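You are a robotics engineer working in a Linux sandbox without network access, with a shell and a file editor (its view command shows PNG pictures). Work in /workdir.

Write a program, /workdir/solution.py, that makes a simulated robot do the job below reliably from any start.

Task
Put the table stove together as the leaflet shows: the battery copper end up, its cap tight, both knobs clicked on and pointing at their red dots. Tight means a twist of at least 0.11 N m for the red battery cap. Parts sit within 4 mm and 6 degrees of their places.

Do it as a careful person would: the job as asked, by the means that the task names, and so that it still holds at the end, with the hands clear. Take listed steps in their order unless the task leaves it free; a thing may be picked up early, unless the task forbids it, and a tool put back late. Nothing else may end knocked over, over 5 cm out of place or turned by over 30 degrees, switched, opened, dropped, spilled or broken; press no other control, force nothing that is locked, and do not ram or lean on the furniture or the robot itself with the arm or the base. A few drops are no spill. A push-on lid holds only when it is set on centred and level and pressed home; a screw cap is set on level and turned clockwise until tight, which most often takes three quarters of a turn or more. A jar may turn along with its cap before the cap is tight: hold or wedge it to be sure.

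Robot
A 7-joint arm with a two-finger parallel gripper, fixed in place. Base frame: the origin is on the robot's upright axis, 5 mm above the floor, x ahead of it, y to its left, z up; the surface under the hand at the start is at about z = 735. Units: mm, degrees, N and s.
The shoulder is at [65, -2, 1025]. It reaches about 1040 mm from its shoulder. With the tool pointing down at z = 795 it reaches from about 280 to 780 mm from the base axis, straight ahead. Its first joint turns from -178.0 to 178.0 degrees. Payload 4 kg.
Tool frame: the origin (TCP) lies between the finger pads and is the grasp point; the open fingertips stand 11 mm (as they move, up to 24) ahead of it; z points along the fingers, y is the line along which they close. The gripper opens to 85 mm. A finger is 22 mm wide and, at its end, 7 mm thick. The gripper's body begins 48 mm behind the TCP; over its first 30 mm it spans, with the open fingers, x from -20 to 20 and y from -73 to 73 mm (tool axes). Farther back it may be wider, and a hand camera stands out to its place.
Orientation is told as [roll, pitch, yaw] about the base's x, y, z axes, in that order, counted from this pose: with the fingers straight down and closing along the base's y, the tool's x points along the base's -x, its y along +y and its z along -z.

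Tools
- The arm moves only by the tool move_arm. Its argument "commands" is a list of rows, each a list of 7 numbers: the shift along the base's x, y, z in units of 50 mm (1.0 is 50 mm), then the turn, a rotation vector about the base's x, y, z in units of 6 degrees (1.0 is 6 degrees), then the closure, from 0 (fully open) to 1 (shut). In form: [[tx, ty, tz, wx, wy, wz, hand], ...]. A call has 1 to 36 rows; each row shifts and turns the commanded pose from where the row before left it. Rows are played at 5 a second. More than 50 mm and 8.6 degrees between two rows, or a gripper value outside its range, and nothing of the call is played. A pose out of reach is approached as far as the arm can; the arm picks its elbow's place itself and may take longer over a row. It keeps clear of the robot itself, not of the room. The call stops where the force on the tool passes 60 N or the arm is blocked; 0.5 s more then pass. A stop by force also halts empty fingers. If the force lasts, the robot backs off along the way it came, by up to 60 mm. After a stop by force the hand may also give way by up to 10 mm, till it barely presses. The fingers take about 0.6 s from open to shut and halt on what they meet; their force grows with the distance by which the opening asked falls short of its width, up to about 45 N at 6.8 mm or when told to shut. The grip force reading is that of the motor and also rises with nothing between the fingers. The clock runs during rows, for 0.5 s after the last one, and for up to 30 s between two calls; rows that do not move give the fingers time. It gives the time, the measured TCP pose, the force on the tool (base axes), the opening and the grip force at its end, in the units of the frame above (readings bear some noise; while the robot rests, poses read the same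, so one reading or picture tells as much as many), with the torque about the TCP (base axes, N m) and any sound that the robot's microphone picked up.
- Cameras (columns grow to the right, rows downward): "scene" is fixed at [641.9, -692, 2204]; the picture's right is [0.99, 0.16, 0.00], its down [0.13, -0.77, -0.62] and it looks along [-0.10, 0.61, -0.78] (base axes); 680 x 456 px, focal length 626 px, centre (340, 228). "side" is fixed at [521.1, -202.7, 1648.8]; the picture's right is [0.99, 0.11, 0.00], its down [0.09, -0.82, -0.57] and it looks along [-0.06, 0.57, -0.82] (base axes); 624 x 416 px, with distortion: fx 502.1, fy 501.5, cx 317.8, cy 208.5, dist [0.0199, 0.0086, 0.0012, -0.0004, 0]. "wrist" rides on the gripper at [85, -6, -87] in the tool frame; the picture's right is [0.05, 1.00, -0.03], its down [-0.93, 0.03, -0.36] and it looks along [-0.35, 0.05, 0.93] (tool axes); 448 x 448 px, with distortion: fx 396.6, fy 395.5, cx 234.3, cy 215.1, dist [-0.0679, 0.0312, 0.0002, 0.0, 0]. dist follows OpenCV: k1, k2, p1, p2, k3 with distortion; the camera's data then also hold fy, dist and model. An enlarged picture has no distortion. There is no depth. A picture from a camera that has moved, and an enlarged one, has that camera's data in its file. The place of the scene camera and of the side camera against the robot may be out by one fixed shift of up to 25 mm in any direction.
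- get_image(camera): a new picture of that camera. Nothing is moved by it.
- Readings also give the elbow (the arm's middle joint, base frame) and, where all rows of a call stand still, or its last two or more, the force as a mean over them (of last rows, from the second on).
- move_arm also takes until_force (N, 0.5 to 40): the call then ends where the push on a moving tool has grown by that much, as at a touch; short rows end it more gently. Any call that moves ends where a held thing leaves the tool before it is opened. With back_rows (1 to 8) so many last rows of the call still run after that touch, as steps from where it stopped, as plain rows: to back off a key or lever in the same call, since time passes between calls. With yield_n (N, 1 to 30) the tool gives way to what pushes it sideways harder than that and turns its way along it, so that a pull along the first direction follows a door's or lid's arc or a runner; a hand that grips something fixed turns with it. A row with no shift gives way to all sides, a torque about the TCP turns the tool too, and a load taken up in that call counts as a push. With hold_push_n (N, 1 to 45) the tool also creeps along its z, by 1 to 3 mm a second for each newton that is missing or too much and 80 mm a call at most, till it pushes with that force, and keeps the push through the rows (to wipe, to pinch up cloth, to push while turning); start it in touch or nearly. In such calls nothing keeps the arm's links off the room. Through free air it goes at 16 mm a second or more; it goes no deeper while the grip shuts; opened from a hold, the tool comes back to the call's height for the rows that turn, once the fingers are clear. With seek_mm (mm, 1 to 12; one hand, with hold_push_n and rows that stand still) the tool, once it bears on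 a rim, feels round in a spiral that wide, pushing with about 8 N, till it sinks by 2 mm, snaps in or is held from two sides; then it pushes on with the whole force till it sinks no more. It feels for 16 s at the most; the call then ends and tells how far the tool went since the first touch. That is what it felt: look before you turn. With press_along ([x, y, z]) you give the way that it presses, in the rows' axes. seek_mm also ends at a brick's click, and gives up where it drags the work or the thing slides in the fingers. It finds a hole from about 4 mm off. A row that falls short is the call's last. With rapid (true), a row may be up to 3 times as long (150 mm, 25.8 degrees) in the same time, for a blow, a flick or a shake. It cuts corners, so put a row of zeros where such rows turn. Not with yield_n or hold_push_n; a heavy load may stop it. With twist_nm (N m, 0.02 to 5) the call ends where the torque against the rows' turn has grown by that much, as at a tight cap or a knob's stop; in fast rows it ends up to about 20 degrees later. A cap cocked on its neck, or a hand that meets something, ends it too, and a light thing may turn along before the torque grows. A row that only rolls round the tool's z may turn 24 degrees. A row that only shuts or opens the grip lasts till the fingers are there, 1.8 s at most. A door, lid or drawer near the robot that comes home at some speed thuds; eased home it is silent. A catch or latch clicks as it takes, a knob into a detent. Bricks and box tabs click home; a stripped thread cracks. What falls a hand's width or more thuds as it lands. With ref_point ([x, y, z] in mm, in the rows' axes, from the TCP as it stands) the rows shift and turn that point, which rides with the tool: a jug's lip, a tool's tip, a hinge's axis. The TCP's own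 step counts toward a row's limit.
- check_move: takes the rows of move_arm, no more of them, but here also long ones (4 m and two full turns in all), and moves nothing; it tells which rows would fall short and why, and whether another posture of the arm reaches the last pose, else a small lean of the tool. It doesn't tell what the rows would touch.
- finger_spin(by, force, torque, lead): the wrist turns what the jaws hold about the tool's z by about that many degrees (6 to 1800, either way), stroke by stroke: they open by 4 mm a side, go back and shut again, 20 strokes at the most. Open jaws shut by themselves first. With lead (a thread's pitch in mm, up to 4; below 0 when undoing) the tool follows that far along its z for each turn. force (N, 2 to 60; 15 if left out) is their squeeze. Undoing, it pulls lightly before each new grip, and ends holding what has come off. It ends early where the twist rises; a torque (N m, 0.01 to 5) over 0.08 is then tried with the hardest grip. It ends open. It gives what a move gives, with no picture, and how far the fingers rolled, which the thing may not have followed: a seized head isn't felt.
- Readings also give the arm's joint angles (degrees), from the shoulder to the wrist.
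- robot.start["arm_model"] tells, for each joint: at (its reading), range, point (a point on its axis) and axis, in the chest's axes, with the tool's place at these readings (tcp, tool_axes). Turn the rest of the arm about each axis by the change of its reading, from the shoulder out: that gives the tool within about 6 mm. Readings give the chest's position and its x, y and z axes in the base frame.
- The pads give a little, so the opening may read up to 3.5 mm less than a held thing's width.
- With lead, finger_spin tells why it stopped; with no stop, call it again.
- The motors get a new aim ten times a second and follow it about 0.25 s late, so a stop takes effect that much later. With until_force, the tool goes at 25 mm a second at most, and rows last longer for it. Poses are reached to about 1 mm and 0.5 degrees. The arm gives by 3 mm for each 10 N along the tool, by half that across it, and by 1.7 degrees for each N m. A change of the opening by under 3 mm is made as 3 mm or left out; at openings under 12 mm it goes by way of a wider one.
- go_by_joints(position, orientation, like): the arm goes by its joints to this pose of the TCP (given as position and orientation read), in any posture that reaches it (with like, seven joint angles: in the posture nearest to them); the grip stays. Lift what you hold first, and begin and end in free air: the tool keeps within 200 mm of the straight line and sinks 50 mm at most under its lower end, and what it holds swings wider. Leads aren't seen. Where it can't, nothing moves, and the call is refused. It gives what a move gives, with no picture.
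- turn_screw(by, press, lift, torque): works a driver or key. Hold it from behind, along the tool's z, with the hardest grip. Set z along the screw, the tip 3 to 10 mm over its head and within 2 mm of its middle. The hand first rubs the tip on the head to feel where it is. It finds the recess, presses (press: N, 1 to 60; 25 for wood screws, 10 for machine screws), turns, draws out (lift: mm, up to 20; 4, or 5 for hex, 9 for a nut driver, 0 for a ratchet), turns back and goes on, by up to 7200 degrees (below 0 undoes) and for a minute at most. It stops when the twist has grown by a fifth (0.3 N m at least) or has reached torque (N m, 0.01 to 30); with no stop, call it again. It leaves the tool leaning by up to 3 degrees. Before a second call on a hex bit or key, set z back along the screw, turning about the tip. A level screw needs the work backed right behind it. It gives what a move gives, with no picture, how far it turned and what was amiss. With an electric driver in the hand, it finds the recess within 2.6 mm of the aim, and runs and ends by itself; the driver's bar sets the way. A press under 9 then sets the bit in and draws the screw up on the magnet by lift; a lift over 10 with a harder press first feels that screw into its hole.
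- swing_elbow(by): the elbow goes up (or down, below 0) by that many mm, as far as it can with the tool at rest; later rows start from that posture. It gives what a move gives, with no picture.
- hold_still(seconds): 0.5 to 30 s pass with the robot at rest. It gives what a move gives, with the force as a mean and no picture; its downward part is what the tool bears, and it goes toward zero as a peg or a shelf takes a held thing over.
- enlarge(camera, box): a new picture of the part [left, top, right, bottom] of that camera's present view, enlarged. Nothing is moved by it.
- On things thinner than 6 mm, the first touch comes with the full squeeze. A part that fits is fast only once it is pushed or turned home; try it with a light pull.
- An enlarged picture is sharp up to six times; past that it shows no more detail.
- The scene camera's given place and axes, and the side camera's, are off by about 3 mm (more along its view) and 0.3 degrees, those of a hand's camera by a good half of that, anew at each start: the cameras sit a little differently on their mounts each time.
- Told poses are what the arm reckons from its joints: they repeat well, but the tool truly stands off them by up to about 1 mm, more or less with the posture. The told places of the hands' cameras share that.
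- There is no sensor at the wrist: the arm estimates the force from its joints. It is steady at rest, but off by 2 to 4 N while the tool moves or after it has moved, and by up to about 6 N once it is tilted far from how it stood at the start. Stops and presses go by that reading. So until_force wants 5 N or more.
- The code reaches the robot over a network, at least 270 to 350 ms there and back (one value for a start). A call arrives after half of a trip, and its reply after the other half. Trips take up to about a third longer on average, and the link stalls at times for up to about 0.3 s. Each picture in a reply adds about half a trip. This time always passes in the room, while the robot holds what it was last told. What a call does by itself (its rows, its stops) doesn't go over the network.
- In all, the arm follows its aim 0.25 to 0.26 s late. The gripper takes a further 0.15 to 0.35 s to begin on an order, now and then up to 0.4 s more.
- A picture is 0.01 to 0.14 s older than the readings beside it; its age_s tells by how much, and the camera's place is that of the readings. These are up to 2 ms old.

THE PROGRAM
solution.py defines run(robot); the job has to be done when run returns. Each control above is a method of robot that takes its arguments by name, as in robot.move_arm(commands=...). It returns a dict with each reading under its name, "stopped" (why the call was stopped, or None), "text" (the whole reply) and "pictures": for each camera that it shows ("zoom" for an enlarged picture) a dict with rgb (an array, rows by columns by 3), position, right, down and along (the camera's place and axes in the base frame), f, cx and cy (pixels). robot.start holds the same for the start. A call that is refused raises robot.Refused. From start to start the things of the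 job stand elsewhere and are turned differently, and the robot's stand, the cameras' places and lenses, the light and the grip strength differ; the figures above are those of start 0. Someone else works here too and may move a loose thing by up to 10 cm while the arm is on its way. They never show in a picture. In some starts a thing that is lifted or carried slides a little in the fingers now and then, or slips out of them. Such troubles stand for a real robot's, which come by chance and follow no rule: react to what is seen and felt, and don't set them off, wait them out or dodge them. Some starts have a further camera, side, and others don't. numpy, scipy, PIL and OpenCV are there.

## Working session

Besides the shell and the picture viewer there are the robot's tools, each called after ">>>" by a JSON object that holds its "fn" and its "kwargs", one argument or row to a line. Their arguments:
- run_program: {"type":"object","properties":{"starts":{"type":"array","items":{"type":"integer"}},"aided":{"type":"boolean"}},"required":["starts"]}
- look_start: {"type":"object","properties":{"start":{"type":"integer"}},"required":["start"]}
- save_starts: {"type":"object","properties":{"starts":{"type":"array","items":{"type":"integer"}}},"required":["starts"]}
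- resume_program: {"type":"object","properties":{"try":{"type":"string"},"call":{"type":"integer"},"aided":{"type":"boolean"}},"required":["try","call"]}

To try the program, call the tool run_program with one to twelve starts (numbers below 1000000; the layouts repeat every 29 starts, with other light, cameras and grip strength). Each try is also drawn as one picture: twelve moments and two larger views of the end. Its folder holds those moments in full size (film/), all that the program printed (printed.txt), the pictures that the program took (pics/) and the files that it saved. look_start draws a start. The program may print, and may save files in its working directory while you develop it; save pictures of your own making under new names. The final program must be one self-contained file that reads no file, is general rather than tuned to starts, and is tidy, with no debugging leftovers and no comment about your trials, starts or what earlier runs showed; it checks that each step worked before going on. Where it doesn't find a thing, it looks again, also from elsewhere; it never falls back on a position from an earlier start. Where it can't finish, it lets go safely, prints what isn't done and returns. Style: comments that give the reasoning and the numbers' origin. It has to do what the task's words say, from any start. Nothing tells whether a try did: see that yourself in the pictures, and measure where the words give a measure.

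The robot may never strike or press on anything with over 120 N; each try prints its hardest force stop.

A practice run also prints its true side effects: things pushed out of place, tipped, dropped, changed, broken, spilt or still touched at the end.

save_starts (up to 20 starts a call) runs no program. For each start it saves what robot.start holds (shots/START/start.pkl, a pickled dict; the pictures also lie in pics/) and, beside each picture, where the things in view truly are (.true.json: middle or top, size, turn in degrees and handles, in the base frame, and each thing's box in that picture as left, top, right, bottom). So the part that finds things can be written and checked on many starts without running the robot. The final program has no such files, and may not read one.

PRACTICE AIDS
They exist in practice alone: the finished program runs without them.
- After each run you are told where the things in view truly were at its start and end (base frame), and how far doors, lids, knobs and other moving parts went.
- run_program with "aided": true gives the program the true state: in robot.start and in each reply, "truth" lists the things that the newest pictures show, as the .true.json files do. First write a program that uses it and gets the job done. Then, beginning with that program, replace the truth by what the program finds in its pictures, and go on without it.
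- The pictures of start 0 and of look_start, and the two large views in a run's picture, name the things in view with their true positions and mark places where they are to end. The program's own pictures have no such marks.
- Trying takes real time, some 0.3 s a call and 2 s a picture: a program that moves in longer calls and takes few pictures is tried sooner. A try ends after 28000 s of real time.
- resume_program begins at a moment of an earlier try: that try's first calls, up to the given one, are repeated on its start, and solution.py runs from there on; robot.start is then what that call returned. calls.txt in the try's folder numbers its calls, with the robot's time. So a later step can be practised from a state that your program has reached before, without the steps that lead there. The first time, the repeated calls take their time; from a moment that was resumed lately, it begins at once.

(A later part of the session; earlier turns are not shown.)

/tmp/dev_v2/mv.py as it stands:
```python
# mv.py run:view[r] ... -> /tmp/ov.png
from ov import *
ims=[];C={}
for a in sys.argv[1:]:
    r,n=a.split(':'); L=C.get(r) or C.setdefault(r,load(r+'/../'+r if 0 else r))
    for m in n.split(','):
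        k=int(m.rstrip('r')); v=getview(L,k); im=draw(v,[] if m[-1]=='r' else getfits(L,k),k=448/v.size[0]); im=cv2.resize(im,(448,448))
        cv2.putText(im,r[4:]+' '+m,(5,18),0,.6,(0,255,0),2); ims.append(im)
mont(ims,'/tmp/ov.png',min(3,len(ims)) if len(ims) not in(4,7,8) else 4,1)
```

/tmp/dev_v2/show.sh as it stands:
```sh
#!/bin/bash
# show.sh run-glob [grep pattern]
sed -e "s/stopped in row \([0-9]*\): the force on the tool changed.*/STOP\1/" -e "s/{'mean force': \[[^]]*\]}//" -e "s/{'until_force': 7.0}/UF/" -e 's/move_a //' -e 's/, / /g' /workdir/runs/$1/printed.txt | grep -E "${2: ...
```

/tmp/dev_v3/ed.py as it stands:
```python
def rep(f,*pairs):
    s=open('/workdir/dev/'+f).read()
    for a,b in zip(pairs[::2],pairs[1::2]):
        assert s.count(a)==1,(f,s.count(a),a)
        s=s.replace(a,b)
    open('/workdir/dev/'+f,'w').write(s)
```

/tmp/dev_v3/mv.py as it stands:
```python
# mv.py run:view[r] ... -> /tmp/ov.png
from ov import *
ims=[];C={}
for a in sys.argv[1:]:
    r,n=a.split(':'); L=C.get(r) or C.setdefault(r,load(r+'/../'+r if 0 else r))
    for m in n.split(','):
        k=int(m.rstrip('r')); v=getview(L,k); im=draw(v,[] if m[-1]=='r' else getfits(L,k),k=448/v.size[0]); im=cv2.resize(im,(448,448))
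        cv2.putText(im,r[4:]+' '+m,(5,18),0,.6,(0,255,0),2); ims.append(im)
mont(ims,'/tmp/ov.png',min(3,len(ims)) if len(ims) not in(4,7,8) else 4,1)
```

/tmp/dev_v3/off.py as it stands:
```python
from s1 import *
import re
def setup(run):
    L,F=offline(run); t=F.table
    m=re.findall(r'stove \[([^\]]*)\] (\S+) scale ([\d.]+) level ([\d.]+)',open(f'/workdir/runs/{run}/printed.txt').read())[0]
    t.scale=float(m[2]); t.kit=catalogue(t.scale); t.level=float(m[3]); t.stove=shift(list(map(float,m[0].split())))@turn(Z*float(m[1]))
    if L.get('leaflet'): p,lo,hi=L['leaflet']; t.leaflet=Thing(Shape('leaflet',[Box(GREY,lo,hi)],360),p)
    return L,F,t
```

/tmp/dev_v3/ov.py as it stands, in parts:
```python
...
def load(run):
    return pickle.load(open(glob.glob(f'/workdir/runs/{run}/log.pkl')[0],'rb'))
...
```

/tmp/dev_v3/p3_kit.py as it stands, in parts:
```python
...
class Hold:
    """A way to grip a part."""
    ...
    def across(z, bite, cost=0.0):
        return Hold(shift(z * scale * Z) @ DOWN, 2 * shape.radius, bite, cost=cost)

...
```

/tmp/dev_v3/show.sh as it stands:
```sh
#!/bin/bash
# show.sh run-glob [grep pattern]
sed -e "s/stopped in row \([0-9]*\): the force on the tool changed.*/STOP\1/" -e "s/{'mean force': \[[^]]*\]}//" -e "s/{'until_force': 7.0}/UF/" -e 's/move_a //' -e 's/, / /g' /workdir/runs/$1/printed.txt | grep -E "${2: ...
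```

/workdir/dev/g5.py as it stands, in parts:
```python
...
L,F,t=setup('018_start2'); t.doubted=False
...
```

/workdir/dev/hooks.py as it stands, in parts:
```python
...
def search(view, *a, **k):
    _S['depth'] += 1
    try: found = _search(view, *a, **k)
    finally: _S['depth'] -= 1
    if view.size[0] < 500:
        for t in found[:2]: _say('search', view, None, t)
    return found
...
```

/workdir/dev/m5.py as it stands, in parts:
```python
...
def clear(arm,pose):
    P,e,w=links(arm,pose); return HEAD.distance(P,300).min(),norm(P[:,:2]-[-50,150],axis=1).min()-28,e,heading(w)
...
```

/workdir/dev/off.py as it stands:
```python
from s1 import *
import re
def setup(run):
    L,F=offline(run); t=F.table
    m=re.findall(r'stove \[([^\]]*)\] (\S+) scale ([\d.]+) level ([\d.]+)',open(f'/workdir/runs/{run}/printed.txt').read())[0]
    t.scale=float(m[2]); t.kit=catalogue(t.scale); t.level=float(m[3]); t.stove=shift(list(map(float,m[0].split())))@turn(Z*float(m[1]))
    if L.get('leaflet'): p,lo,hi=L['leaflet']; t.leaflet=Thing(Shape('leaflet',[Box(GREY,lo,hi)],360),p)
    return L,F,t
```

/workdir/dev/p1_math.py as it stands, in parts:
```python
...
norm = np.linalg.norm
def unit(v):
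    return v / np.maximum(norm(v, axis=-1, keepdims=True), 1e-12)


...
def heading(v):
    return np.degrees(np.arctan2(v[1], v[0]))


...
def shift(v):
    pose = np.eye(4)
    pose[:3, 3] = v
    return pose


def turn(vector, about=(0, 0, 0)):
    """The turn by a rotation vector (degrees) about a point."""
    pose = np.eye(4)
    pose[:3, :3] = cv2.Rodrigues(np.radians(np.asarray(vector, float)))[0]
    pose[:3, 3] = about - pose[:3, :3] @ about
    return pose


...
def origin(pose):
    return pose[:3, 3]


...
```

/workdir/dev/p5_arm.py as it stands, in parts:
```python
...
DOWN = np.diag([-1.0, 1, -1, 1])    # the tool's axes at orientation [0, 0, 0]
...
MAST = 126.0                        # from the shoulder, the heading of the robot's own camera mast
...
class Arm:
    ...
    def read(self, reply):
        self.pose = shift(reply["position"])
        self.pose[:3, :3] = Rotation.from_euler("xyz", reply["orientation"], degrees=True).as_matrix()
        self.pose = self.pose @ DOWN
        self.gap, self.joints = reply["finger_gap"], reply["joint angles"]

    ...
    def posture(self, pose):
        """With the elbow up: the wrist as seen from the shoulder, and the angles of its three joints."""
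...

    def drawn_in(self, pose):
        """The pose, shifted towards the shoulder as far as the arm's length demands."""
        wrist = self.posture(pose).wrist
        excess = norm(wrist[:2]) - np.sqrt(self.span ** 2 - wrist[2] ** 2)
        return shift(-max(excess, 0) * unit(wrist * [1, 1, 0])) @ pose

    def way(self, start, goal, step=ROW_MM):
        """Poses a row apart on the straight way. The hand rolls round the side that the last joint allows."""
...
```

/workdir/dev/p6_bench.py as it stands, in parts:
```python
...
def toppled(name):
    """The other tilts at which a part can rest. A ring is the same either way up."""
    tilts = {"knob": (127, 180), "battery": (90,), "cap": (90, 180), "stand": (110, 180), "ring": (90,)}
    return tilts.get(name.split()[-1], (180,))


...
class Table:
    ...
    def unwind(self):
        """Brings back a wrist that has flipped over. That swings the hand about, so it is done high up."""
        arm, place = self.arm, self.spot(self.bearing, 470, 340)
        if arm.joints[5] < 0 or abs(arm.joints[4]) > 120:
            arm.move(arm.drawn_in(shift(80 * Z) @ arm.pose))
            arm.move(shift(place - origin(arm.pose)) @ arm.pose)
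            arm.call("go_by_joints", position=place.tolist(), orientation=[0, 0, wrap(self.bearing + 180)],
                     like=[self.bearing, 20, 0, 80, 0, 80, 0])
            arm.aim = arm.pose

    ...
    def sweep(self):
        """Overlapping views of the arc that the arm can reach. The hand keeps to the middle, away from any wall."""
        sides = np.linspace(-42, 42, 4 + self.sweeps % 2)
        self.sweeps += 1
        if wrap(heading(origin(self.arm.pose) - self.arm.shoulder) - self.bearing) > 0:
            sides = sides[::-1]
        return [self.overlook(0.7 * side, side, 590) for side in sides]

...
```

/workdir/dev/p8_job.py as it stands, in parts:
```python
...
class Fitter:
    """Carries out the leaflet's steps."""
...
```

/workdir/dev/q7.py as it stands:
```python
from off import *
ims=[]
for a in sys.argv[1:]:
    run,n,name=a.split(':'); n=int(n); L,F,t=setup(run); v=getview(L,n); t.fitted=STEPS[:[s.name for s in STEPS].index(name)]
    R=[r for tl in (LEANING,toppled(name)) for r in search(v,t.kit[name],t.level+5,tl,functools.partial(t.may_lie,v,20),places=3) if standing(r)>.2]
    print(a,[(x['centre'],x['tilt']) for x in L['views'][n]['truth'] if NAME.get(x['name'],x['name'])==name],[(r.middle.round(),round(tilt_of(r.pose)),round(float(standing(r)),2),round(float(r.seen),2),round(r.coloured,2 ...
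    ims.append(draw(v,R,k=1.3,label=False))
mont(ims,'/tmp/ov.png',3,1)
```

View /workdir/shots/20/pics/000_scene.png

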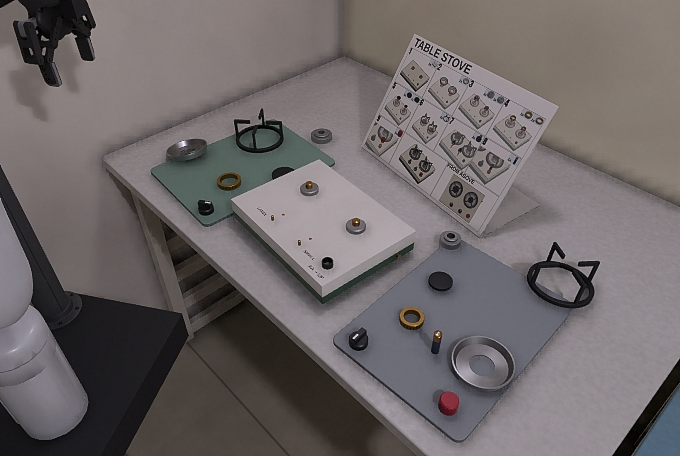

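```bash
cd /workdir/dev; cat at.sh; ./at.sh 020_start24 250 297 230
```

```text
#!/bin/bash
# at.sh run from to [width]
./show.sh $1 . ${4:-170} | awk -v a=$2 -v b=$3 '/^   #/{n=substr($1,2)+0} n>=a && n<=b'
   #250 458.9 n1  p[680.3 -69.5 922.3] o[-0.1 0.0 -164.9] F[-0.5 -1.0 -0.7] T[0.27 -0.24 0.03] g85.2/0.0 j[26 79 32]  
  v78 search knob q0.59 s1.00 c1.0 at[647.7 -87.3 763.4] tilt 0.4  err[-1.3 -1.3 -0.6] truetilt 0
  v78 search knob q0.39 s1.00 c1.0 at[ 640.3 -171.5  766.7] tilt 43.1  err[ -8.7 -85.5   2.7] truetilt 0
  v79 measure_part knob q0.63 s1.00 c1.0 at[648.1 -87.  764. ] tilt 0.3 d[0.4 0.3 0.6] [-0.5 -0.3 -0.1] err[-0.9 -1.   0. ] truetilt 0
  v79 search knob q0.63 s1.00 c1.0 at[648.1 -87.  764. ] tilt 0.3  err[-0.9 -1.   0. ] truetilt 0
  v79 search knob q0.67 s1.00 c1.0 at[648.1 -87.  749.2] tilt 179.6  err[ -0.9  -1.  -14.8] truetilt 0
> plan  #252
  plan 0.3s ('cost 0.46' 'width 11.6' 'lean pick 6 drop 6' array([-0.  -0.7 39.1]))
   #253 466.2 n9  p[644.5 -84.2 836.2] o[0.0 5.7 153.7] F[-0.2 -1.1 -1.3] T[0.29 -0.03 -0.02] g23.2/0.0 j[34 55  2]  
   #254 468.0 swing_ n0 {'by': 300} p[644.5 -84.4 836.6] o[0.0 5.8 153.8] F[-0.9 -0.8 -1.4] T[0.24 -0.08 -0.09] g23.2/0.1 j[16 52 -9]  {'out of reach approached as far as the arm can': 'row 1'}
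  v80 pick knob q0.78 s1.00 c1.0 at[648.2 -85.9 764.2] tilt 0.3 d[-0.2  1.  -0.6] [0.  0.3 0.1] err[-0.8  0.1  0.2] truetilt 0
   #256 471.6 n3 UF p[647.6 -86.1 791.3] o[0.1 6.1 154.1] F[-0.6 -0.8 -0.1] T[0.2 -0.09 -0.01] g23.2/0.1 j[15 46 -8]  
   #257 473.2 n1  p[647.7 -86.1 791.7] o[0.1 6.1 154.1] F[-0.7 -0.8 0.1] T[0.2 -0.1 0.0] g12.0/50.2 j[15 46 -8]  
   #258 474.9 n1 {'until_force': 14.0} p[647.3 -86.3 812.7] o[0.1 6.2 154.1] F[-0.1 -0.7 -1.1] T[0.32 0.08 -0.17] g12.0/49.6 j[16 48 -9]  
   #259 477.2 n16  p[579.3 -3.0 916.5] o[0.4 5.6 172.4] F[0.6 -0.7 -0.5] T[0.29 0.08 -0.01] g0.0/35.7 j[12 54 -2] stopped in row 7: the held thing left the tool; the commanded pose is now the measured one {'heard': 'thud'}
knob: the arm stopped in row 7: the held thing left the tool; the commanded pose is now the measured one
   #260 478.2 n1  p[579.4 -3.1 916.6] o[0.4 5.5 172.2] F[0.7 -0.7 -0.5] T[0.3 0.1 -0.02] g0.0/36.1 j[12 54 -2]  
   #261 479.7 n1  p[579.4 -3.1 916.6] o[0.4 5.5 172.2] F[0.6 -0.8 -0.5] T[0.32 0.09 0.0] g24.0/0.0 j[12 54 -2]  
   #262 481.1 n3  p[574.8 -2.2 961.6] o[0.4 5.5 172.2] F[0.3 0.2 -1.1] T[0.12 -0.04 -0.06] g24.0/0.0 j[13 61 -3]  
   #263 483.1 n5  p[615.9 6.7 961.5] o[0.1 -0.2 179.8] F[-0.9 -0.8 -0.7] T[0.24 -0.13 0.04] g24.0/0.1 j[10 74  4]  
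   #264 485.0 n1  p[615.8 6.7 961.8] o[0.1 -0.1 179.8] F[-1.0 -0.8 -0.6] T[0.26 -0.13 0.04] g85.2/0.1 j[10 74  4]  
  v81 search knob q0.27 s1.00 c1.0 at[579.1 -26.7 763.5] tilt 11.3  err[ 2.1  2.3 -4.5] truetilt 90
  v81 search knob q0.22 s1.00 c0.9 at[591.7  -9.4 762.2] tilt 6.6  err[14.7 19.6 -5.8] truetilt 90
  v81 search knob q0.39 s1.00 c1.0 at[582.8 -24.1 755. ] tilt 135.0  err[  5.8   4.9 -13. ] truetilt 90
  v81 search knob q0.37 s0.77 c1.0 at[462.8 116.3 760. ] tilt 127.9  err[-114.2  145.3   -8. ] truetilt 90
  v81 search knob q0.00 s0.00 c1.0 at[485.3 137.9 821.1] tilt 0.0  err[-91.7 166.9  53.1] truetilt 90
  v81 search knob q0.00 s0.00 c1.0 at[451.6 164.6 824.9] tilt 14.0  err[ 110.6 -127.4    7.9] truetilt 0
  v81 search knob q0.00 s0.00 c1.0 at[423.6 170.6 828. ] tilt 127.0  err[  82.6 -121.4   11. ] truetilt 0
  v81 search knob q0.00 s0.00 c1.0 at[450.5 161.2 822.4] tilt 127.0  err[ 109.5 -130.8    5.4] truetilt 0
  v81 search knob q0.00 s0.00 c1.0 at[445.9 154.1 852.6] tilt 127.0  err[ 104.9 -137.9   35.6] truetilt 0
  v82 measure_part knob q0.35 s1.00 c1.0 at[584.4 -23.1 759. ] tilt 135.0 d[1.6 0.9 4.1] [ 3.3  2.6 -2.2] err[ 7.4  5.9 -9. ] truetilt 90
  v82 search knob q0.25 s1.00 c1.0 at[569.9 -31.1 756.4] tilt 39.5  err[ -7.1  -2.1 -11.6] truetilt 90
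  v82 search knob q0.33 s1.00 c1.0 at[585.  -23.  760.5] tilt 134.7  err[ 8.   6.  -7.5] truetilt 90
  v83 measure_part knob q0.17 s1.00 c1.0 at[581.7 -25.8 768.4] tilt 14.7 d[2.6 0.9 4.8] [ 1.9 -2.9 -2. ] err[4.7 3.2 0.4] truetilt 90
  v83 search knob q0.16 s1.00 c1.0 at[578.8 -26.4 759.5] tilt 10.4  err[ 1.8  2.6 -8.5] truetilt 90
  v83 search knob q0.33 s1.00 c1.0 at[572.6 -30.6 760.8] tilt 115.7  err[-4.4 -1.6 -7.2] truetilt 90
   #268 513.8 n8  p[493.9 135.8 918.9] o[0.1 0.1 -165.0] F[0.6 -0.3 -0.2] T[0.33 0.0 -0.06] g85.2/0.0 j[ 5 57  0]  
   #269 514.9 n1  p[494.1 135.7 919.1] o[0.1 0.1 -165.0] F[0.6 -0.4 -0.2] T[0.33 0.01 -0.06] g85.2/0.0 j[ 5 57  0]  
  v85 measure_part knob q0.15 s1.00 c0.1 at[462.9 118.2 759.4] tilt 113.7 d[ 0.1  1.8 -0.6] [-10.9  -9.   -1.7] err[-114.1  147.2   -8.6] truetilt 90
   #272 519.1 n11  p[425.7 422.2 962.5] o[-0.1 0.1 -134.9] F[-1.0 -0.3 -0.9] T[0.2 -0.3 0.02] g85.2/0.1 j[-6 74 -6]  
   #273 520.1 n1  p[425.7 422.2 962.5] o[-0.1 0.1 -135.0] F[-1.0 -0.3 -0.9] T[0.21 -0.29 0.01] g85.2/0.0 j[-6 74 -6]  
  v86 search knob q0.33 s1.00 c1.0 at[302.3 243.5 758.6] tilt 3.4  err[-38.7 -48.5 -58.4] truetilt 0
  v86 search knob q0.07 s0.57 c1.0 at[331.6  64.5 750.6] tilt 1.7  err[  -9.4 -227.5  -66.4] truetilt 0
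  v86 search knob q0.46 s1.00 c1.0 at[313.7 258.8 768.4] tilt 129.1  err[-27.3 -33.2 -48.6] truetilt 0
  v86 search knob q0.44 s0.85 c1.0 at[128.9 287.  763.8] tilt 140.3  err[-212.1   -5.   -53.2] truetilt 0
  v86 search knob q0.30 s1.00 c1.0 at[496.6 310.5 819.1] tilt 6.2  err[155.6  18.5   2.1] truetilt 0
  v86 search knob q0.30 s0.64 c1.0 at[470.3 259.3 828. ] tilt 41.8  err[129.3 -32.7  11. ] truetilt 0
  v86 search knob q0.42 s0.96 c1.0 at[498.  310.8 826.2] tilt 113.4  err[157.   18.8   9.2] truetilt 0
  v86 search knob q0.27 s0.67 c1.0 at[467.4 260.3 822.4] tilt 131.2  err[126.4 -31.7   5.4] truetilt 0
  v86 search knob q0.40 s1.00 c1.0 at[493.  328.8 840.7] tilt 43.6  err[152.   36.8  23.7] truetilt 0
  v86 search knob q0.35 s1.00 c1.0 at[360.1 317.  845.3] tilt 6.3  err[19.1 25.  28.3] truetilt 0
  v86 search knob q0.44 s0.95 c1.0 at[493.2 329.8 853.7] tilt 118.2  err[152.2  37.8  36.7] truetilt 0
  v86 search knob q0.39 s0.87 c0.9 at[478.1 304.  855. ] tilt 134.1  err[137.1  12.   38. ] truetilt 0
   #275 542.8 n7  p[518.8 357.1 1012.2] o[-0.1 0.2 -149.9] F[-0.2 0.1 -0.7] T[0.21 -0.05 -0.1] g85.2/0.1 j[-2 85 -8]  
   #276 543.9 n1  p[518.6 357.2 1012.4] o[-0.1 0.2 -149.9] F[-0.3 0.1 -0.8] T[0.21 -0.05 -0.09] g85.2/0.1 j[-2 85 -8]  
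  v88 measure_part knob q0.10 s1.00 c1.0 at[492.9 330.7 852.7] tilt 124.0 d[-0.3  0.8 -1. ] [-5.3 -3.2  5.1] err[151.9  38.7  35.7] truetilt 0
  v88 search knob q0.22 s0.87 c1.0 at[487.7 303.5 855.3] tilt 114.8  err[146.7  11.5  38.3] truetilt 0
  v89 measure_part knob q0.11 s1.00 c1.0 at[496.4 310.6 831.7] tilt 113.2 d[-1.5 -0.2  5.6] [ 0.4 -0.8 -0.6] err[155.4  18.6  14.7] truetilt 0
  v89 search knob q0.19 s1.00 c1.0 at[492.2 305.6 829.1] tilt 24.6  err[151.2  13.6  12.1] truetilt 0
  v89 search knob q0.23 s1.00 c1.0 at[510.1 308.2 827.5] tilt 128.6  err[169.1  16.2  10.5] truetilt 0
   #280 549.7 n7  p[377.7 349.2 1004.4] o[0.0 -0.2 -135.3] F[0.0 -1.2 0.1] T[0.37 -0.03 -0.04] g85.2/0.1 j[-7 73 -6]  
   #281 550.7 n1  p[378.0 349.3 1004.3] o[0.0 -0.3 -135.3] F[-0.1 -1.1 0.1] T[0.35 -0.05 -0.05] g85.2/0.1 j[-7 73 -6]  
  v91 measure_part knob q0.12 s1.00 c0.6 at[357.8 319.7 852.6] tilt 8.6 d[-2.2  2.7  7.3] [-2.5  0.2 -5.3] err[16.8 27.7 35.6] truetilt 0
  v91 search knob q0.28 s0.94 c1.0 at[347.7 310.  847.2] tilt 124.6  err[ 6.7 18.  30.2] truetilt 0
   #284 555.0 n7  p[518.9 355.7 999.2] o[0.1 -0.1 -149.5] F[-1.1 -0.2 0.0] T[0.11 -0.13 0.08] g85.2/0.0 j[ 0 83 -7]  
   #285 556.0 n1  p[518.6 355.6 999.3] o[0.1 -0.1 -149.5] F[-1.0 -0.1 -0.2] T[0.11 -0.12 0.07] g85.2/0.1 j[ 0 83 -7]  
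  v93 measure_part knob q0.13 s1.00 c1.0 at[494.9 333.2 836.3] tilt 34.9 d[ 1.9  4.4 -4.4] [-8.  -3.6  2.2] err[153.9  41.2  19.3] truetilt 0
  v93 search knob q0.14 s1.00 c1.0 at[488.8 316.2 838. ] tilt 35.8  err[147.8  24.2  21. ] truetilt 0
  v93 search knob q0.17 s1.00 c1.0 at[484.  325.4 835.7] tilt 129.3  err[143.   33.4  18.7] truetilt 0
   #288 559.8 n5  p[532.9 298.8 962.5] o[0.1 -0.1 -150.0] F[-0.6 -0.4 -1.5] T[0.04 -0.19 0.07] g85.2/0.0 j[ 0 74 -2]  
   #289 560.9 n1  p[532.9 298.9 962.3] o[0.1 -0.1 -150.0] F[-0.6 -0.4 -1.4] T[0.03 -0.19 0.07] g85.2/0.0 j[ 0 74 -2]  
  v94 search knob q0.46 s0.90 c1.0 at[407.9  69.9 766.3] tilt 27.5  err[-169.1   98.9   -1.7] truetilt 90
  v94 search knob q0.05 s0.09 c1.0 at[330.3 -47.1 762.2] tilt 1.0  err[-246.7  -18.1   -5.8] truetilt 90
  v94 search knob q0.54 s1.00 c1.0 at[325.4 116.9 763.3] tilt 134.1  err[ -15.6 -175.1  -53.7] truetilt 0
  v94 search knob q0.48 s0.98 c1.0 at[395.3  53.5 760.6] tilt 133.6  err[-181.7   82.5   -7.4] truetilt 90
  v94 search knob q0.30 s1.00 c1.0 at[543.4 282.8 835. ] tilt 25.8  err[202.4  -9.2  18. ] truetilt 0
  v94 search knob q0.40 s1.00 c0.7 at[436.7 379.9 821.6] tilt 46.9  err[95.7 87.9  4.6] truetilt 0
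  v94 search knob q0.49 s1.00 c1.0 at[380.9 158.4 821.7] tilt 146.7  err[  39.9 -133.6    4.7] truetilt 0
  v94 search knob q0.38 s0.98 c1.0 at[436.  117.3 825.6] tilt 147.8  err[  95.  -174.7    8.6] truetilt 0
  v94 search knob q0.30 s1.00 c1.0 at[461.7 365.9 850.7] tilt 14.1  err[120.7  73.9  33.7] truetilt 0
  v94 search knob q0.35 s0.93 c0.8 at[375.4 299.  846.8] tilt 15.0  err[34.4  7.  29.8] truetilt 0
  v94 search knob q0.35 s1.00 c1.0 at[521.  315.9 846.6] tilt 131.2  err[180.   23.9  29.6] truetilt 0
  v94 search knob q0.47 s1.00 c0.7 at[466.6 371.6 859.8] tilt 128.5  err[125.6  79.6  42.8] truetilt 0
  v95 measure_part knob q0.26 s1.00 c1.0 at[521.1 316.1 846.9] tilt 131.0 d[0.1 0.2 0.3] [0.2 0.1 0.3] err[180.1  24.1  29.9] truetilt 0
  v95 search knob q0.21 s0.99 c1.0 at[529.3 305.3 847.8] tilt 31.5  err[188.3  13.3  30.8] truetilt 0
  v95 search knob q0.30 s1.00 c1.0 at[516.7 315.3 838.8] tilt 133.8  err[175.7  23.3  21.8] truetilt 0
  v96 measure_part knob q0.21 s1.00 c1.0 at[540.8 283.8 836.1] tilt 28.0 d[-2.6  1.   1.1] [-2.3 -1.2  7.3] err[199.8  -8.2  19.1] truetilt 0
  v96 search knob q0.23 s1.00 c1.0 at[540.9 284.4 837.5] tilt 26.8  err[199.9  -7.6  20.5] truetilt 0
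  v96 search knob q0.25 s1.00 c1.0 at[548.7 282.4 833.9] tilt 126.8  err[207.7  -9.6  16.9] truetilt 0
  v97 measure_part knob q0.20 s1.00 c1.0 at[542.5 288.9 850.7] tilt 17.5 d[-3.4  0.6  0.3] [2.2 2.5 2.9] err[201.5  -3.1  33.7] truetilt 0
  v97 search knob q0.21 s1.00 c1.0 at[549.1 289.1 852.7] tilt 27.9  err[208.1  -2.9  35.7] truetilt 0
  v97 search knob q0.22 s1.00 c1.0 at[555.5 287.8 849.5] tilt 116.5  err[214.5  -4.2  32.5] truetilt 0
   #294 585.3 n8  p[406.5 186.4 980.3] o[0.1 0.2 -150.1] F[0.1 0.5 0.4] T[0.2 0.0 0.11] g85.2/0.1 j[-1 63  2]  
   #295 586.4 n1  p[406.7 186.5 980.1] o[0.1 0.2 -150.1] F[0.0 0.6 0.5] T[0.19 -0.02 0.1] g85.2/0.0 j[-1 63  2]  
  v99 measure_part knob q0.06 s1.00 c0.2 at[378.6 157.1 826.9] tilt 149.3 d[-2.3 -1.3  5.2] [-2.5  1.  -1. ] err[  37.6 -134.9    9.9] truetilt 0
knob: the knob wasn't found
```

```bash
cd /workdir/dev; export OMP_NUM_THREADS=1 OPENBLAS_NUM_THREADS=1; python3 mv.py 020_start24:81r,82r,82; cat p3_kit.py
```

```text
# ---------------------------------------------------------------- the stove and its parts
# Dimensions are measured from close pictures of a middle-sized stove. A real
# one is a few percent larger or smaller, all of its parts by the same factor.

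BURNER_X, BURNER_Y = 74.1, 28.5     # stove frame: origin amid the top, y away from the knobs
SPINDLE_X, SPINDLE_Y = 44.5, -81.6  # each red dot lies straight along +y from its spindle
WELL_X, WELL_Y = 118.7, -74.0
BODY_HEIGHT = 59.0
MAT_HEIGHT = 9.7                    # the draining boards on which most parts lie


def catalogue(scale):
    """Every shape of the job at the given size, by name."""
    def lathe(colour, *outline, smooth=()):
        return Lathe(colour, outline, smooth, scale)

    def box(colour, low, high, yaw=0):
        return Box(colour, low, high, yaw, scale)

    def peg(colour, r, low, high, chamfer):
        return lathe(colour, (0, low), (r, low), (r, high - chamfer), (r - chamfer, high), (0, high))

    def rod(colour, r, low, high):
        return lathe(colour, (0, low), (r, low), (r, high), (0, high))

    shapes = [
        Shape("body", [box(GREY, (-153, -113, -BODY_HEIGHT), (153, 113, 0)),
                       box(BRASS, (153, 45, -55), (165, 70, -30))], 360),
        Shape("boss", [peg(GREY, 19, 0, 9.5, 1.9), peg(BRASS, 7.6, 9.5, 20.9, 1.9)]),
        Shape("spindle", [peg(BRASS, 2.85, 0, 11, 0.95)]),
        Shape("well", [lathe(DARK, (8.5, 0), (10.3, 0), (10.3, 11.5), (8.5, 11.5), smooth=[0])]),
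        Shape("drip bowl", [lathe(GREY, (20.1, 0), (44.8, 0), (49.05, 14.2), (46.5, 14.2),
                                  (40.9, 2.8), (20.1, 2.8))]),
        # The leaflet's view from above has the prongs on the stove's diagonals.
        Shape("pot stand", [lathe(DARK, (51.3, 0), (58.9, 0), (58.9, 8), (51.3, 8))]
              + [box(DARK, (inner, -2.4, low), (58.8, 2.4, high), yaw) for yaw in (45, 135, 225, 315)
                 for inner, low, high in ((52.2, 8, 55.3), (19.3, 46.5, 55.3))], 90),
        # The white pointer lies along +y. The bar's rounded edges show a little inside its true size.
        Shape("knob", [lathe(DARK, (3.4, 0), (16.25, 0), (16.25, 9.95), (14.27, 12.25), (0, 12.25), (0, 11), (3.4, 11),
                             smooth=[6]),
                       box(DARK, (-5.5, -14.3, 12.25), (5.5, 14.3, 23.4)),
                       box(GREY, (-1.58, 1.77, 24.39), (1.58, 13.5, 24.4))], 360),
        Shape("battery", [rod(DARK, 6.66, 0, 32.3), rod(BRASS, 6.66, 32.3, 46.4), rod(GREY, 2.5, 46.4, 48)]),
        Shape("battery cap", [lathe(RED, (11, 0), (14.58, 0), (14.58, 16.9), (14.24, 16.9), (14.24, 18.95),
                                    (12.35, 20.9), (0, 20.9), (0, 17.5), (11, 17.5), smooth=[3, 8])]),
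    ]
    for size, r in (("large", 26.65), ("small", 20.95)):
        step, bore = r - 7.1, r - 6.45
        shapes += [
            Shape(f"{size} burner head", [lathe(GREY, (8.2, 0), (r, 0), (r, 13), (r - 0.6, 13.6), (step, 13.6),
                                                (step, 17.2), (step - 1.2, 18.4), (8.2, 18.4))]),
            Shape(f"{size} flame ring", [lathe(BRASS, (bore, 0), (r, 0), (r, 10.8), (r - 0.6, 11.4), (bore, 11.4))]),
            Shape(f"{size} burner lid", [lathe(DARK, (0, 0), (step, 0), (step, 6.1), (r + 0.75, 6.1),
                                               (r + 0.75, 12.65), (r - 0.3, 13.7), (0, 13.7), smooth=[5])]),
        ]
    return {shape.name: shape for shape in shapes}


@dataclass
class Hold:
    """A way to grip a part."""

    tool: np.ndarray    # the tool's axes at the middle of the contact, in the part's frame
    width: float
    bite: float         # how far the fingertips may reach past that middle
    period: int = 15    # the hold recurs this often round the part
    cost: float = 0.0


def holds(shape, scale):
    def across(z, bite, cost=0.0):
        return Hold(shift(z * scale * Z) @ DOWN, 2 * shape.radius, bite, cost=cost)

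    # The bowl is too wide for the jaws and is taken by its wall, which slants by 22.5 degrees.
    wall = shift(scale * np.array([0, 46.3, 10.5])) @ turn(-22.5 * X) @ DOWN
    prong = turn(45 * Z) @ shift(scale * np.array([49, 0, 47])) @ DOWN
    bar = shift(18 * scale * Z) @ turn(90 * Z) @ DOWN
    return {
        "bowl": [Hold(wall @ turn(roll * Z), 3.5, 5) for roll in (0, 180)],
        # With the stand's middle on the camera's side, all of it shows while it is held.
        "stand": [Hold(prong, 5, 12, 90), Hold(prong @ turn(180 * Z), 5, 12, 90, cost=1.5)],
        "head": [across(7, 4.5)],
        "ring": [across(6, 3.5)],
        "lid": [across(9.5, 4)],
        "knob": [Hold(bar, 11.1 * scale, 4, 180), across(6, 3.5, cost=1.5)],
        "battery": [across(41, 5)],
        "cap": [across(12, 5), across(15.5, 3.5, cost=1.5)],
    }[shape.name.split()[-1]]


@dataclass(frozen=True)
class Seat:
    """A place on the stove for one shape."""

    name: str
    x: float
    y: float
    z: float = 0.0
    mate: "Seat" = None     # what the part is centred on
    entry: float = 0.0      # how far above its place the part first meets that mate
    proud: float = 0.0      # how far above its place the hand can set it down without force


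def burner(size, x):
    boss = Seat("boss", x, BURNER_Y)
    bowl = Seat("drip bowl", x, BURNER_Y, 0, boss, 9.5)
    head = Seat(f"{size} burner head", x, BURNER_Y, 9.5, boss, 11.4)
    ring = Seat(f"{size} flame ring", x, BURNER_Y, 23.1, head, 4.8)
    lid = Seat(f"{size} burner lid", x, BURNER_Y, 28.4, ring, 6.1)
    return [boss, bowl, head, ring, lid, Seat("pot stand", x, BURNER_Y, 0, bowl, 14.2)]


BURNERS = burner("large", -BURNER_X), burner("small", BURNER_X)
WELL = Seat("well", WELL_X, WELL_Y)
KNOBS = [Seat("knob", x, SPINDLE_Y, 1, Seat("spindle", x, SPINDLE_Y), 10, 2) for x in (-SPINDLE_X, SPINDLE_X)]
BATTERY = Seat("battery", WELL_X, WELL_Y, -29, WELL, 40.5, 7)   # the fingers end at the rim; it slides home
CAP = Seat("battery cap", WELL_X, WELL_Y, 2.1, WELL, 17, 7)     # the thread draws it home
BARE_STOVE = [Seat("body", 0, 0), WELL, *(stack[0] for stack in BURNERS), *(knob.mate for knob in KNOBS)]
# The leaflet's order: bowls, heads, rings, lids and stands in pairs, then knobs, battery and cap.
STEPS = [*itertools.chain(*zip(BURNERS[0][1:], BURNERS[1][1:])), *KNOBS, BATTERY, CAP]


# ---------------------------------------------------------------- the hand

FULL_GAP = 85.0


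def fingertip(gap):
    """How far the tips stand ahead of the TCP: 11 mm open, 24 shut, on the arc of a 57.5 mm link."""
    return np.sqrt(57.5 ** 2 - (gap / 2 - 5.5) ** 2) - 33.2


@functools.cache
def hand_shape(gap):
    """The hand as boxes in the tool frame, the two pads and their backs first."""
    tip, half = fingertip(gap), gap / 2
    boxes = [((-wide, side * inner, tip - back), (wide, side * outer, tip - front))
             for wide, inner, outer, back, front in (
                 (11, half, half + 7, 38, 0), (9, half + 7, half + 13, 38, 5),
                 (14, half, half + 27, 55, 35), (20, 0, 56 + gap / 5, 115, 55))
             for side in (-1, 1)]
    boxes += [((-42, -45, -330), (42, 45, -85)),    # palm and wrist
              ((-60, -18, -118), (-36, 18, -72)),   # cable box
              ((55, -22, -125), (100, 22, -70)),    # camera
              ((36, -46, -170), (74, 46, -125))]    # the wrist's own camera housing
    return Shape("hand", [Box(DARK, *corners) for corners in boxes], 360)


@functools.cache
def hand_corners(gap):
    return np.vstack([box.corners() for box in hand_shape(gap).solids])


def hand_room(pose, gap, thing):
    """The distance between the hand and the thing, up to 25 mm."""
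    hand = Thing(hand_shape(round(gap)), pose)
    return min(hand.distance(thing.outline[::2]).min(), thing.distance(apply(pose, hand_corners(round(gap)))).min())


def pad_shape(gap):
    """The two pads as they look, each a rubber skin on a metal plate."""
    tip, half = fingertip(gap), gap / 2
    layers = [Box(DARK, (-10.5, side * (half + inner), tip - 38.2), (11.1, side * (half + outer), tip - short))
              for side in (-1, 1) for inner, outer, short in ((-0.2, 1.4, 2.5), (1.4, 6.5, 4.3))]
    return Shape("pads", layers, 360)


def footprint_shape(gap):
    """What lies right ahead of the two fingertips."""
    tip, half = fingertip(gap), gap / 2
    return Shape("footprint", [Box(DARK, (-7, side * half, tip), (7, side * (half + 7), tip + 10))
                               for side in (-1, 1)], 360)


@functools.cache
def finger_shape(gap):
    """What of the hand its own camera can see."""
    return Shape("fingers", hand_shape(gap).solids[:8], 360)
```

View /tmp/ov.png

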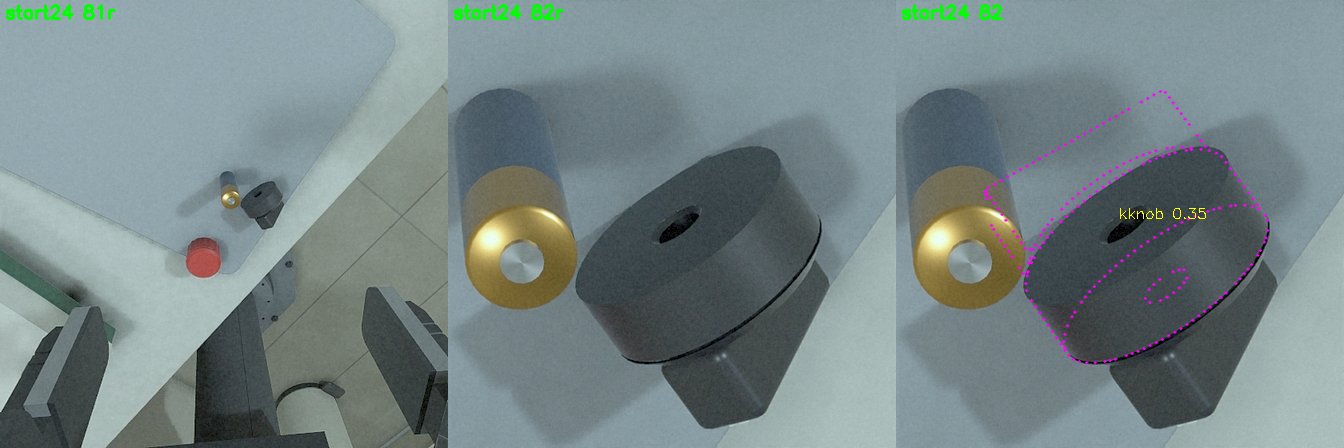

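```bash
cd /workdir/dev; python3 - <<'E'
import glob,re
for f in sorted(glob.glob('../runs/0[012]*/printed.txt')):
    L=open(f).read().split('\n')
    for i,l in enumerate(L):
        m=re.match(r'^([a-z ]+): (.*(left the tool|slipped).*)',l)
        if m:
            t=next((re.search(r'truetilt (\d+)',x)[1] for x in L[i:i+60] if m[1] in x and 'truetilt' in x),None)
            p=next((re.search(r' p(\[[^\]]*\])',x)[1] for x in L[i::-1] if ' p[' in x),None)
            print(f.split('/')[2],m[1],m[3],p,'->',t)
E
cat g5.py; cat s1.py
```

```text
014_start3 pot stand left the tool [206.7, 619.1, 911.4] -> 0
016_start5 drip bowl left the tool [391.2, 444.1, 885.9] -> 0
016_start9 pot stand left the tool [282.2, 701.2, 940.5] -> 0
018_start8 drip bowl left the tool [549.7, 141.4, 870.1] -> 11
018_start8 small burner head left the tool [735.1, 69.5, 803.1] -> 0
018_start8 battery left the tool [599.3, -26.8, 935.5] -> 90
019_start15 drip bowl slipped [252.5, 472.1, 879.3] -> 8
019_start15 drip bowl left the tool [527.2, 271.0, 864.3] -> 8
020_start21 large burner head left the tool [414.3, 523.4, 866.8] -> 0
020_start21 large burner lid left the tool [376.9, 462.8, 883.4] -> 0
020_start24 knob left the tool [579.3, -3.0, 916.5] -> 90
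from off import *
L,F,t=setup('018_start2'); t.doubted=False
def lay(sh,tilt,side,xy):
    th=Thing(sh,turn(tilt*turn(side*Z)[:3,0])@turn(Z*(90 if tilt==127 else 0))@shift(-sh.middle)); return th.moved(shift([*xy,t.level+10-th.foot]))
for seat in STEPS:
    if seat.x>0 and seat.name in('drip bowl','pot stand','knob'): continue
    t.fitted=STEPS[:STEPS.index(seat)]
    for tilt in toppled(seat.name):
        out=[]
        for xy,side in(((560,250),0),((120,620),70),((450,150),200),((700,330),130)):
            p=lay(t.kit[seat.name],tilt,side,xy); t.loose=[p]; F.vacated=[lay(t.kit['drip bowl'],0,0,(600,170))]
            try:
                g,goal,direct=F.plan(p,seat); out.append('%s%d(%d/%d)'%('D' if direct else 't',tilt_of(goal),180-tilt_of(p.pose@g.tool),180-tilt_of(goal@g.tool)))
            except Trouble: out.append('NONE')
        print(seat.name,tilt,out,flush=True)
from lf import *
def offline(run):
    L=load(run); s=int(run.split('start')[1])
    class R: pass
    r=R(); r.start=pickle.load(open(f'/workdir/shots/{s if s<32 else s%29}/start.pkl','rb'))
    F=Fitter(r); F.table.travel=lambda *a:None
    return L,F
if __name__=='__main__':
  ims=[]
  for run in sys.argv[1:]:
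    L,F=offline(run); t=F.table; V=[getview(L,n) for n in (0,1)]; it=iter(V); F.arm.panorama=lambda:next(it)
    t0=time.time(); b=t.find_leaflet()[0]; x=leaflet(L)
    print(run,'%.1fs'%(time.time()-t0),b.shape.solids[0].high-b.shape.solids[0].low,b.outline[:,2].min().round(),b.outline[:,2].max().round(),'tilt %.0f'%tilt_of(b.pose))
    ims.append(draw(V[0],[b],k=.5))
  mont(ims,'/tmp/ov.png',4,1)
```

```bash
cd /workdir/dev; export OMP_NUM_THREADS=1 OPENBLAS_NUM_THREADS=1; mkdir -p /tmp/dev_v4; cp p*.py hooks.py /tmp/dev_v4/
python3 - <<'E'
from ed import rep
rep('p6_bench.py','''    tilts = {"knob": (127, 180), "battery": (90,), "cap": (90, 180), "stand": (110, 180), "ring": (90,)}
    return tilts.get(name.split()[-1], (180,))''','''    tilts = {"knob": (90, 127, 180), "stand": (110, 180), "bowl": (180,), "battery": (90,), "ring": (90,)}
    return tilts.get(name.split()[-1], (90, 180))''',
'''        """Brings back a wrist that has flipped over. That swings the hand about, so it is done high up."""''',
'''        """Brings back a flipped wrist or a stray elbow. That swings the hand about, so it is done high up."""''',
'''        if arm.joints[5] < 0 or abs(arm.joints[4]) > 120:''','''        if arm.joints[5] < 0 or abs(arm.joints[4]) > 120 or arm.joints[2] > 55:''')
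rep('p5_arm.py','''    def drawn_in(self, pose):
        """The pose, shifted towards the shoulder as far as the arm's length demands."""
        wrist = self.posture(pose).wrist
        excess = norm(wrist[:2]) - np.sqrt(self.span ** 2 - wrist[2] ** 2)
        return shift(-max(excess, 0) * unit(wrist * [1, 1, 0])) @ pose
''','''    def drawn_in(self, pose):
        """The pose, drawn in as far as the arm's length demands, and lowered where the mast's head overhangs."""
        wrist = self.posture(pose).wrist
        height = min(wrist[2], 330 + 25 * max(MAST - 50 - heading(wrist), 0))   # the head begins at 450
        excess = norm(wrist[:2]) - np.sqrt(self.span ** 2 - height ** 2)
        return shift((height - wrist[2]) * Z - max(excess, 0) * unit(wrist * [1, 1, 0])) @ pose
''')
rep('p3_kit.py','''        "lid": [across(9.5, 4)],''','''        "lid": [across(9.5, 4), Hold(shift(Z) @ DOWN, 2 * shape.radius - 15.7 * scale, 2.5, cost=9)],''',
'''        "bowl": [Hold(wall @ turn(roll * Z), 3.5, 5) for roll in (0, 180)],''',
'''        "bowl": [Hold(wall, 3.5, 5), Hold(wall @ turn(180 * Z), 3.5, 5), Hold(floor, 26 * scale, 4, cost=9)],''',
'''    prong = turn''','''    floor = shift(scale * np.array([0, 33, 1.4])) @ DOWN
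    prong = turn''')
E
./build.sh; cat > m8.py <<'E'
from m5 import *
for s in range(29):
    class R: pass
    r=R(); r.start=pickle.load(open(f'/workdir/shots/{s}/start.pkl','rb')); F=Fitter(r); a=F.arm; t=F.table; out=[]
    def go(*goals,**k):
        path=[a.pose]
        for g in goals: path+=a.way(path[-1],g)
        C=[clear(a,p) for p in path]
        out.append('%d>%d/%d(n%d low%d)'%(C[0][0],min(c[0] for c in C[1:]),min(c[1] for c in C[1:]),len(path),origin(goals[-1])[2]-origin(goals[-2])[2])); a.pose=path[-1]
    a.go=go; a.panorama=lambda:None; a.joints=[0]*7
    t.sweep(); print(s,round(a.hand_length),out)
E
python3 m8.py; python3 g5.py; python3 q7.py 020_start24:81:knob
```

```text
1728 ../solution.py
0 310 ['100>90/121(n16 low0)', '100>100/154(n8 low0)', '127>127/157(n8 low0)', '131>131/157(n8 low0)']
1 310 ['155>138/157(n26 low0)', '140>122/157(n8 low0)', '122>111/156(n8 low0)', '111>103/147(n8 low0)']
2 310 ['119>113/157(n24 low0)', '134>131/158(n8 low0)', '133>131/158(n8 low0)', '133>131/155(n8 low0)']
3 310 ['69>71/88(n19 low0)', '103>103/146(n8 low0)', '112>112/156(n8 low0)', '124>124/158(n8 low0)']
4 310 ['202>124/158(n26 low0)', '124>110/158(n8 low0)', '110>101/157(n8 low0)', '101>92/148(n8 low0)']
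5 310 ['153>124/158(n25 low0)', '124>119/158(n8 low0)', '119>115/158(n8 low0)', '115>112/153(n8 low0)']
6 310 ['261>148/158(n25 low0)', '148>131/158(n8 low0)', '131>121/158(n8 low0)', '121>115/157(n8 low0)']
7 310 ['149>125/157(n26 low0)', '125>112/157(n8 low0)', '112>104/157(n8 low0)', '104>96/149(n8 low0)']
8 310 ['130>109/157(n20 low0)', '109>109/157(n8 low0)', '117>117/158(n8 low0)', '129>129/158(n8 low0)']
9 310 ['96>96/155(n25 low0)', '126>121/158(n8 low0)', '121>117/158(n8 low0)', '117>114/153(n8 low0)']
10 310 ['138>126/157(n25 low0)', '131>117/157(n8 low0)', '117>109/157(n8 low0)', '109>104/150(n8 low0)']
11 310 ['132>125/158(n26 low0)', '128>119/158(n8 low0)', '119>113/158(n8 low0)', '113>108/152(n8 low0)']
12 310 ['124>112/156(n18 low0)', '116>116/156(n8 low0)', '123>123/157(n8 low0)', '134>134/157(n8 low0)']
13 310 ['90>89/149(n18 low0)', '95>95/150(n8 low0)', '103>103/157(n8 low0)', '113>113/157(n8 low0)']
14 310 ['232>119/158(n26 low0)', '119>109/158(n8 low0)', '109>101/157(n8 low0)', '101>94/150(n8 low0)']
15 310 ['64>64/87(n16 low0)', '142>137/156(n8 low0)', '138>138/158(n8 low0)', '170>165/158(n8 low0)']
16 310 ['104>92/126(n17 low0)', '93>93/144(n8 low0)', '103>103/155(n8 low0)', '116>116/158(n8 low0)']
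17 310 ['103>95/135(n17 low0)', '96>96/150(n8 low0)', '102>102/157(n8 low0)', '109>109/157(n8 low0)']
18 310 ['73>74/118(n15 low0)', '112>112/155(n8 low0)', '142>140/157(n8 low0)', '143>142/157(n8 low0)']
19 310 ['82>82/92(n16 low0)', '147>141/155(n8 low0)', '143>138/157(n8 low0)', '140>138/157(n8 low0)']
20 310 ['42>45/46(n18 low0)', '135>131/154(n8 low0)', '134>132/157(n8 low0)', '135>134/157(n8 low0)']
21 310 ['67>69/108(n19 low0)', '91>91/148(n8 low0)', '100>100/156(n8 low0)', '109>109/157(n8 low0)']
22 310 ['151>135/157(n25 low0)', '139>136/157(n8 low0)', '137>134/157(n8 low0)', '137>135/154(n8 low0)']
23 310 ['55>57/77(n17 low0)', '116>116/156(n8 low0)', '142>138/157(n8 low0)', '140>137/157(n8 low0)']
24 310 ['191>105/153(n17 low0)', '105>105/153(n8 low0)', '111>111/157(n8 low0)', '119>119/157(n8 low0)']
25 310 ['147>131/158(n25 low0)', '133>118/158(n8 low0)', '118>109/158(n8 low0)', '109>102/153(n8 low0)']
26 310 ['184>134/157(n25 low0)', '134>122/157(n8 low0)', '122>115/157(n8 low0)', '115>110/150(n8 low0)']
27 310 ['96>93/128(n19 low0)', '110>110/158(n8 low0)', '114>114/158(n8 low0)', '119>119/158(n8 low0)']
28 310 ['101>101/133(n16 low0)', '121>120/152(n8 low0)', '123>123/158(n8 low0)', '129>129/158(n8 low0)']
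drip bowl 180 ['t89(54/36)', 't90(42/47)', 't89(54/36)', 't89(54/36)']
large burner head 90 ['t28(41/19)', 't28(36/25)', 't28(42/19)', 't42(10/47)']
large burner head 180 ['t89(54/36)', 't90(54/36)', 't89(54/36)', 't89(54/36)']
small burner head 90 ['t26(41/21)', 't26(36/27)', 't26(42/21)', 't39(10/50)']
small burner head 180 ['t89(54/36)', 't90(54/36)', 't89(54/36)', 't89(54/36)']
large flame ring 90 ['t31(41/16)', 't31(36/22)', 't31(42/16)', 't46(10/43)']
small flame ring 90 ['t29(41/18)', 't29(36/24)', 't29(42/18)', 't44(10/45)']
large burner lid 90 ['D0(61/30)', 't30(36/23)', 'D0(60/30)', 't46(10/43)']
large burner lid 180 ['t89(54/36)', 't90(54/36)', 't89(54/36)', 't89(54/36)']
small burner lid 90 ['D0(61/30)', 't29(36/24)', 'D0(60/30)', 't44(10/45)']
small burner lid 180 ['t89(54/36)', 't90(54/36)', 't89(54/36)', 't89(54/36)']
pot stand 110 ['t38(62/27)', 't38(35/45)', 't25(60/28)', 't51(10/68)']
pot stand 180 ['t89(54/36)', 't90(36/54)', 't90(36/54)', 't90(36/54)']
knob 90 ['D0(59/30)', 't31(30/28)', 't21(40/32)', 't42(10/47)']
knob 127 ['t31(55/40)', 't42(44/41)', 't31(55/40)', 't90(33/30)']
knob 180 ['t89(54/36)', 't90(36/54)', 't89(54/36)', 't90(60/30)']
battery 90 ['D0(54/36)', 't12(25/53)', 't3(36/50)', 't90(7/5)']
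battery cap 90 ['D0(54/36)', 't21(31/38)', 'D0(54/36)', 't32(10/57)']
battery cap 180 ['t89(54/36)', 't90(54/36)', 't89(54/36)', 't89(54/36)']
020_start24:81:knob [([341.0, 292.0, 817.0], 0), ([577.0, -29.0, 768.0], 90)] [(array([579., -27., 764.]), 11, 0.26, 1.0, 1.0), (array([575., -30., 765.]), 90, 0.64, 1.0, 1.0)]
```

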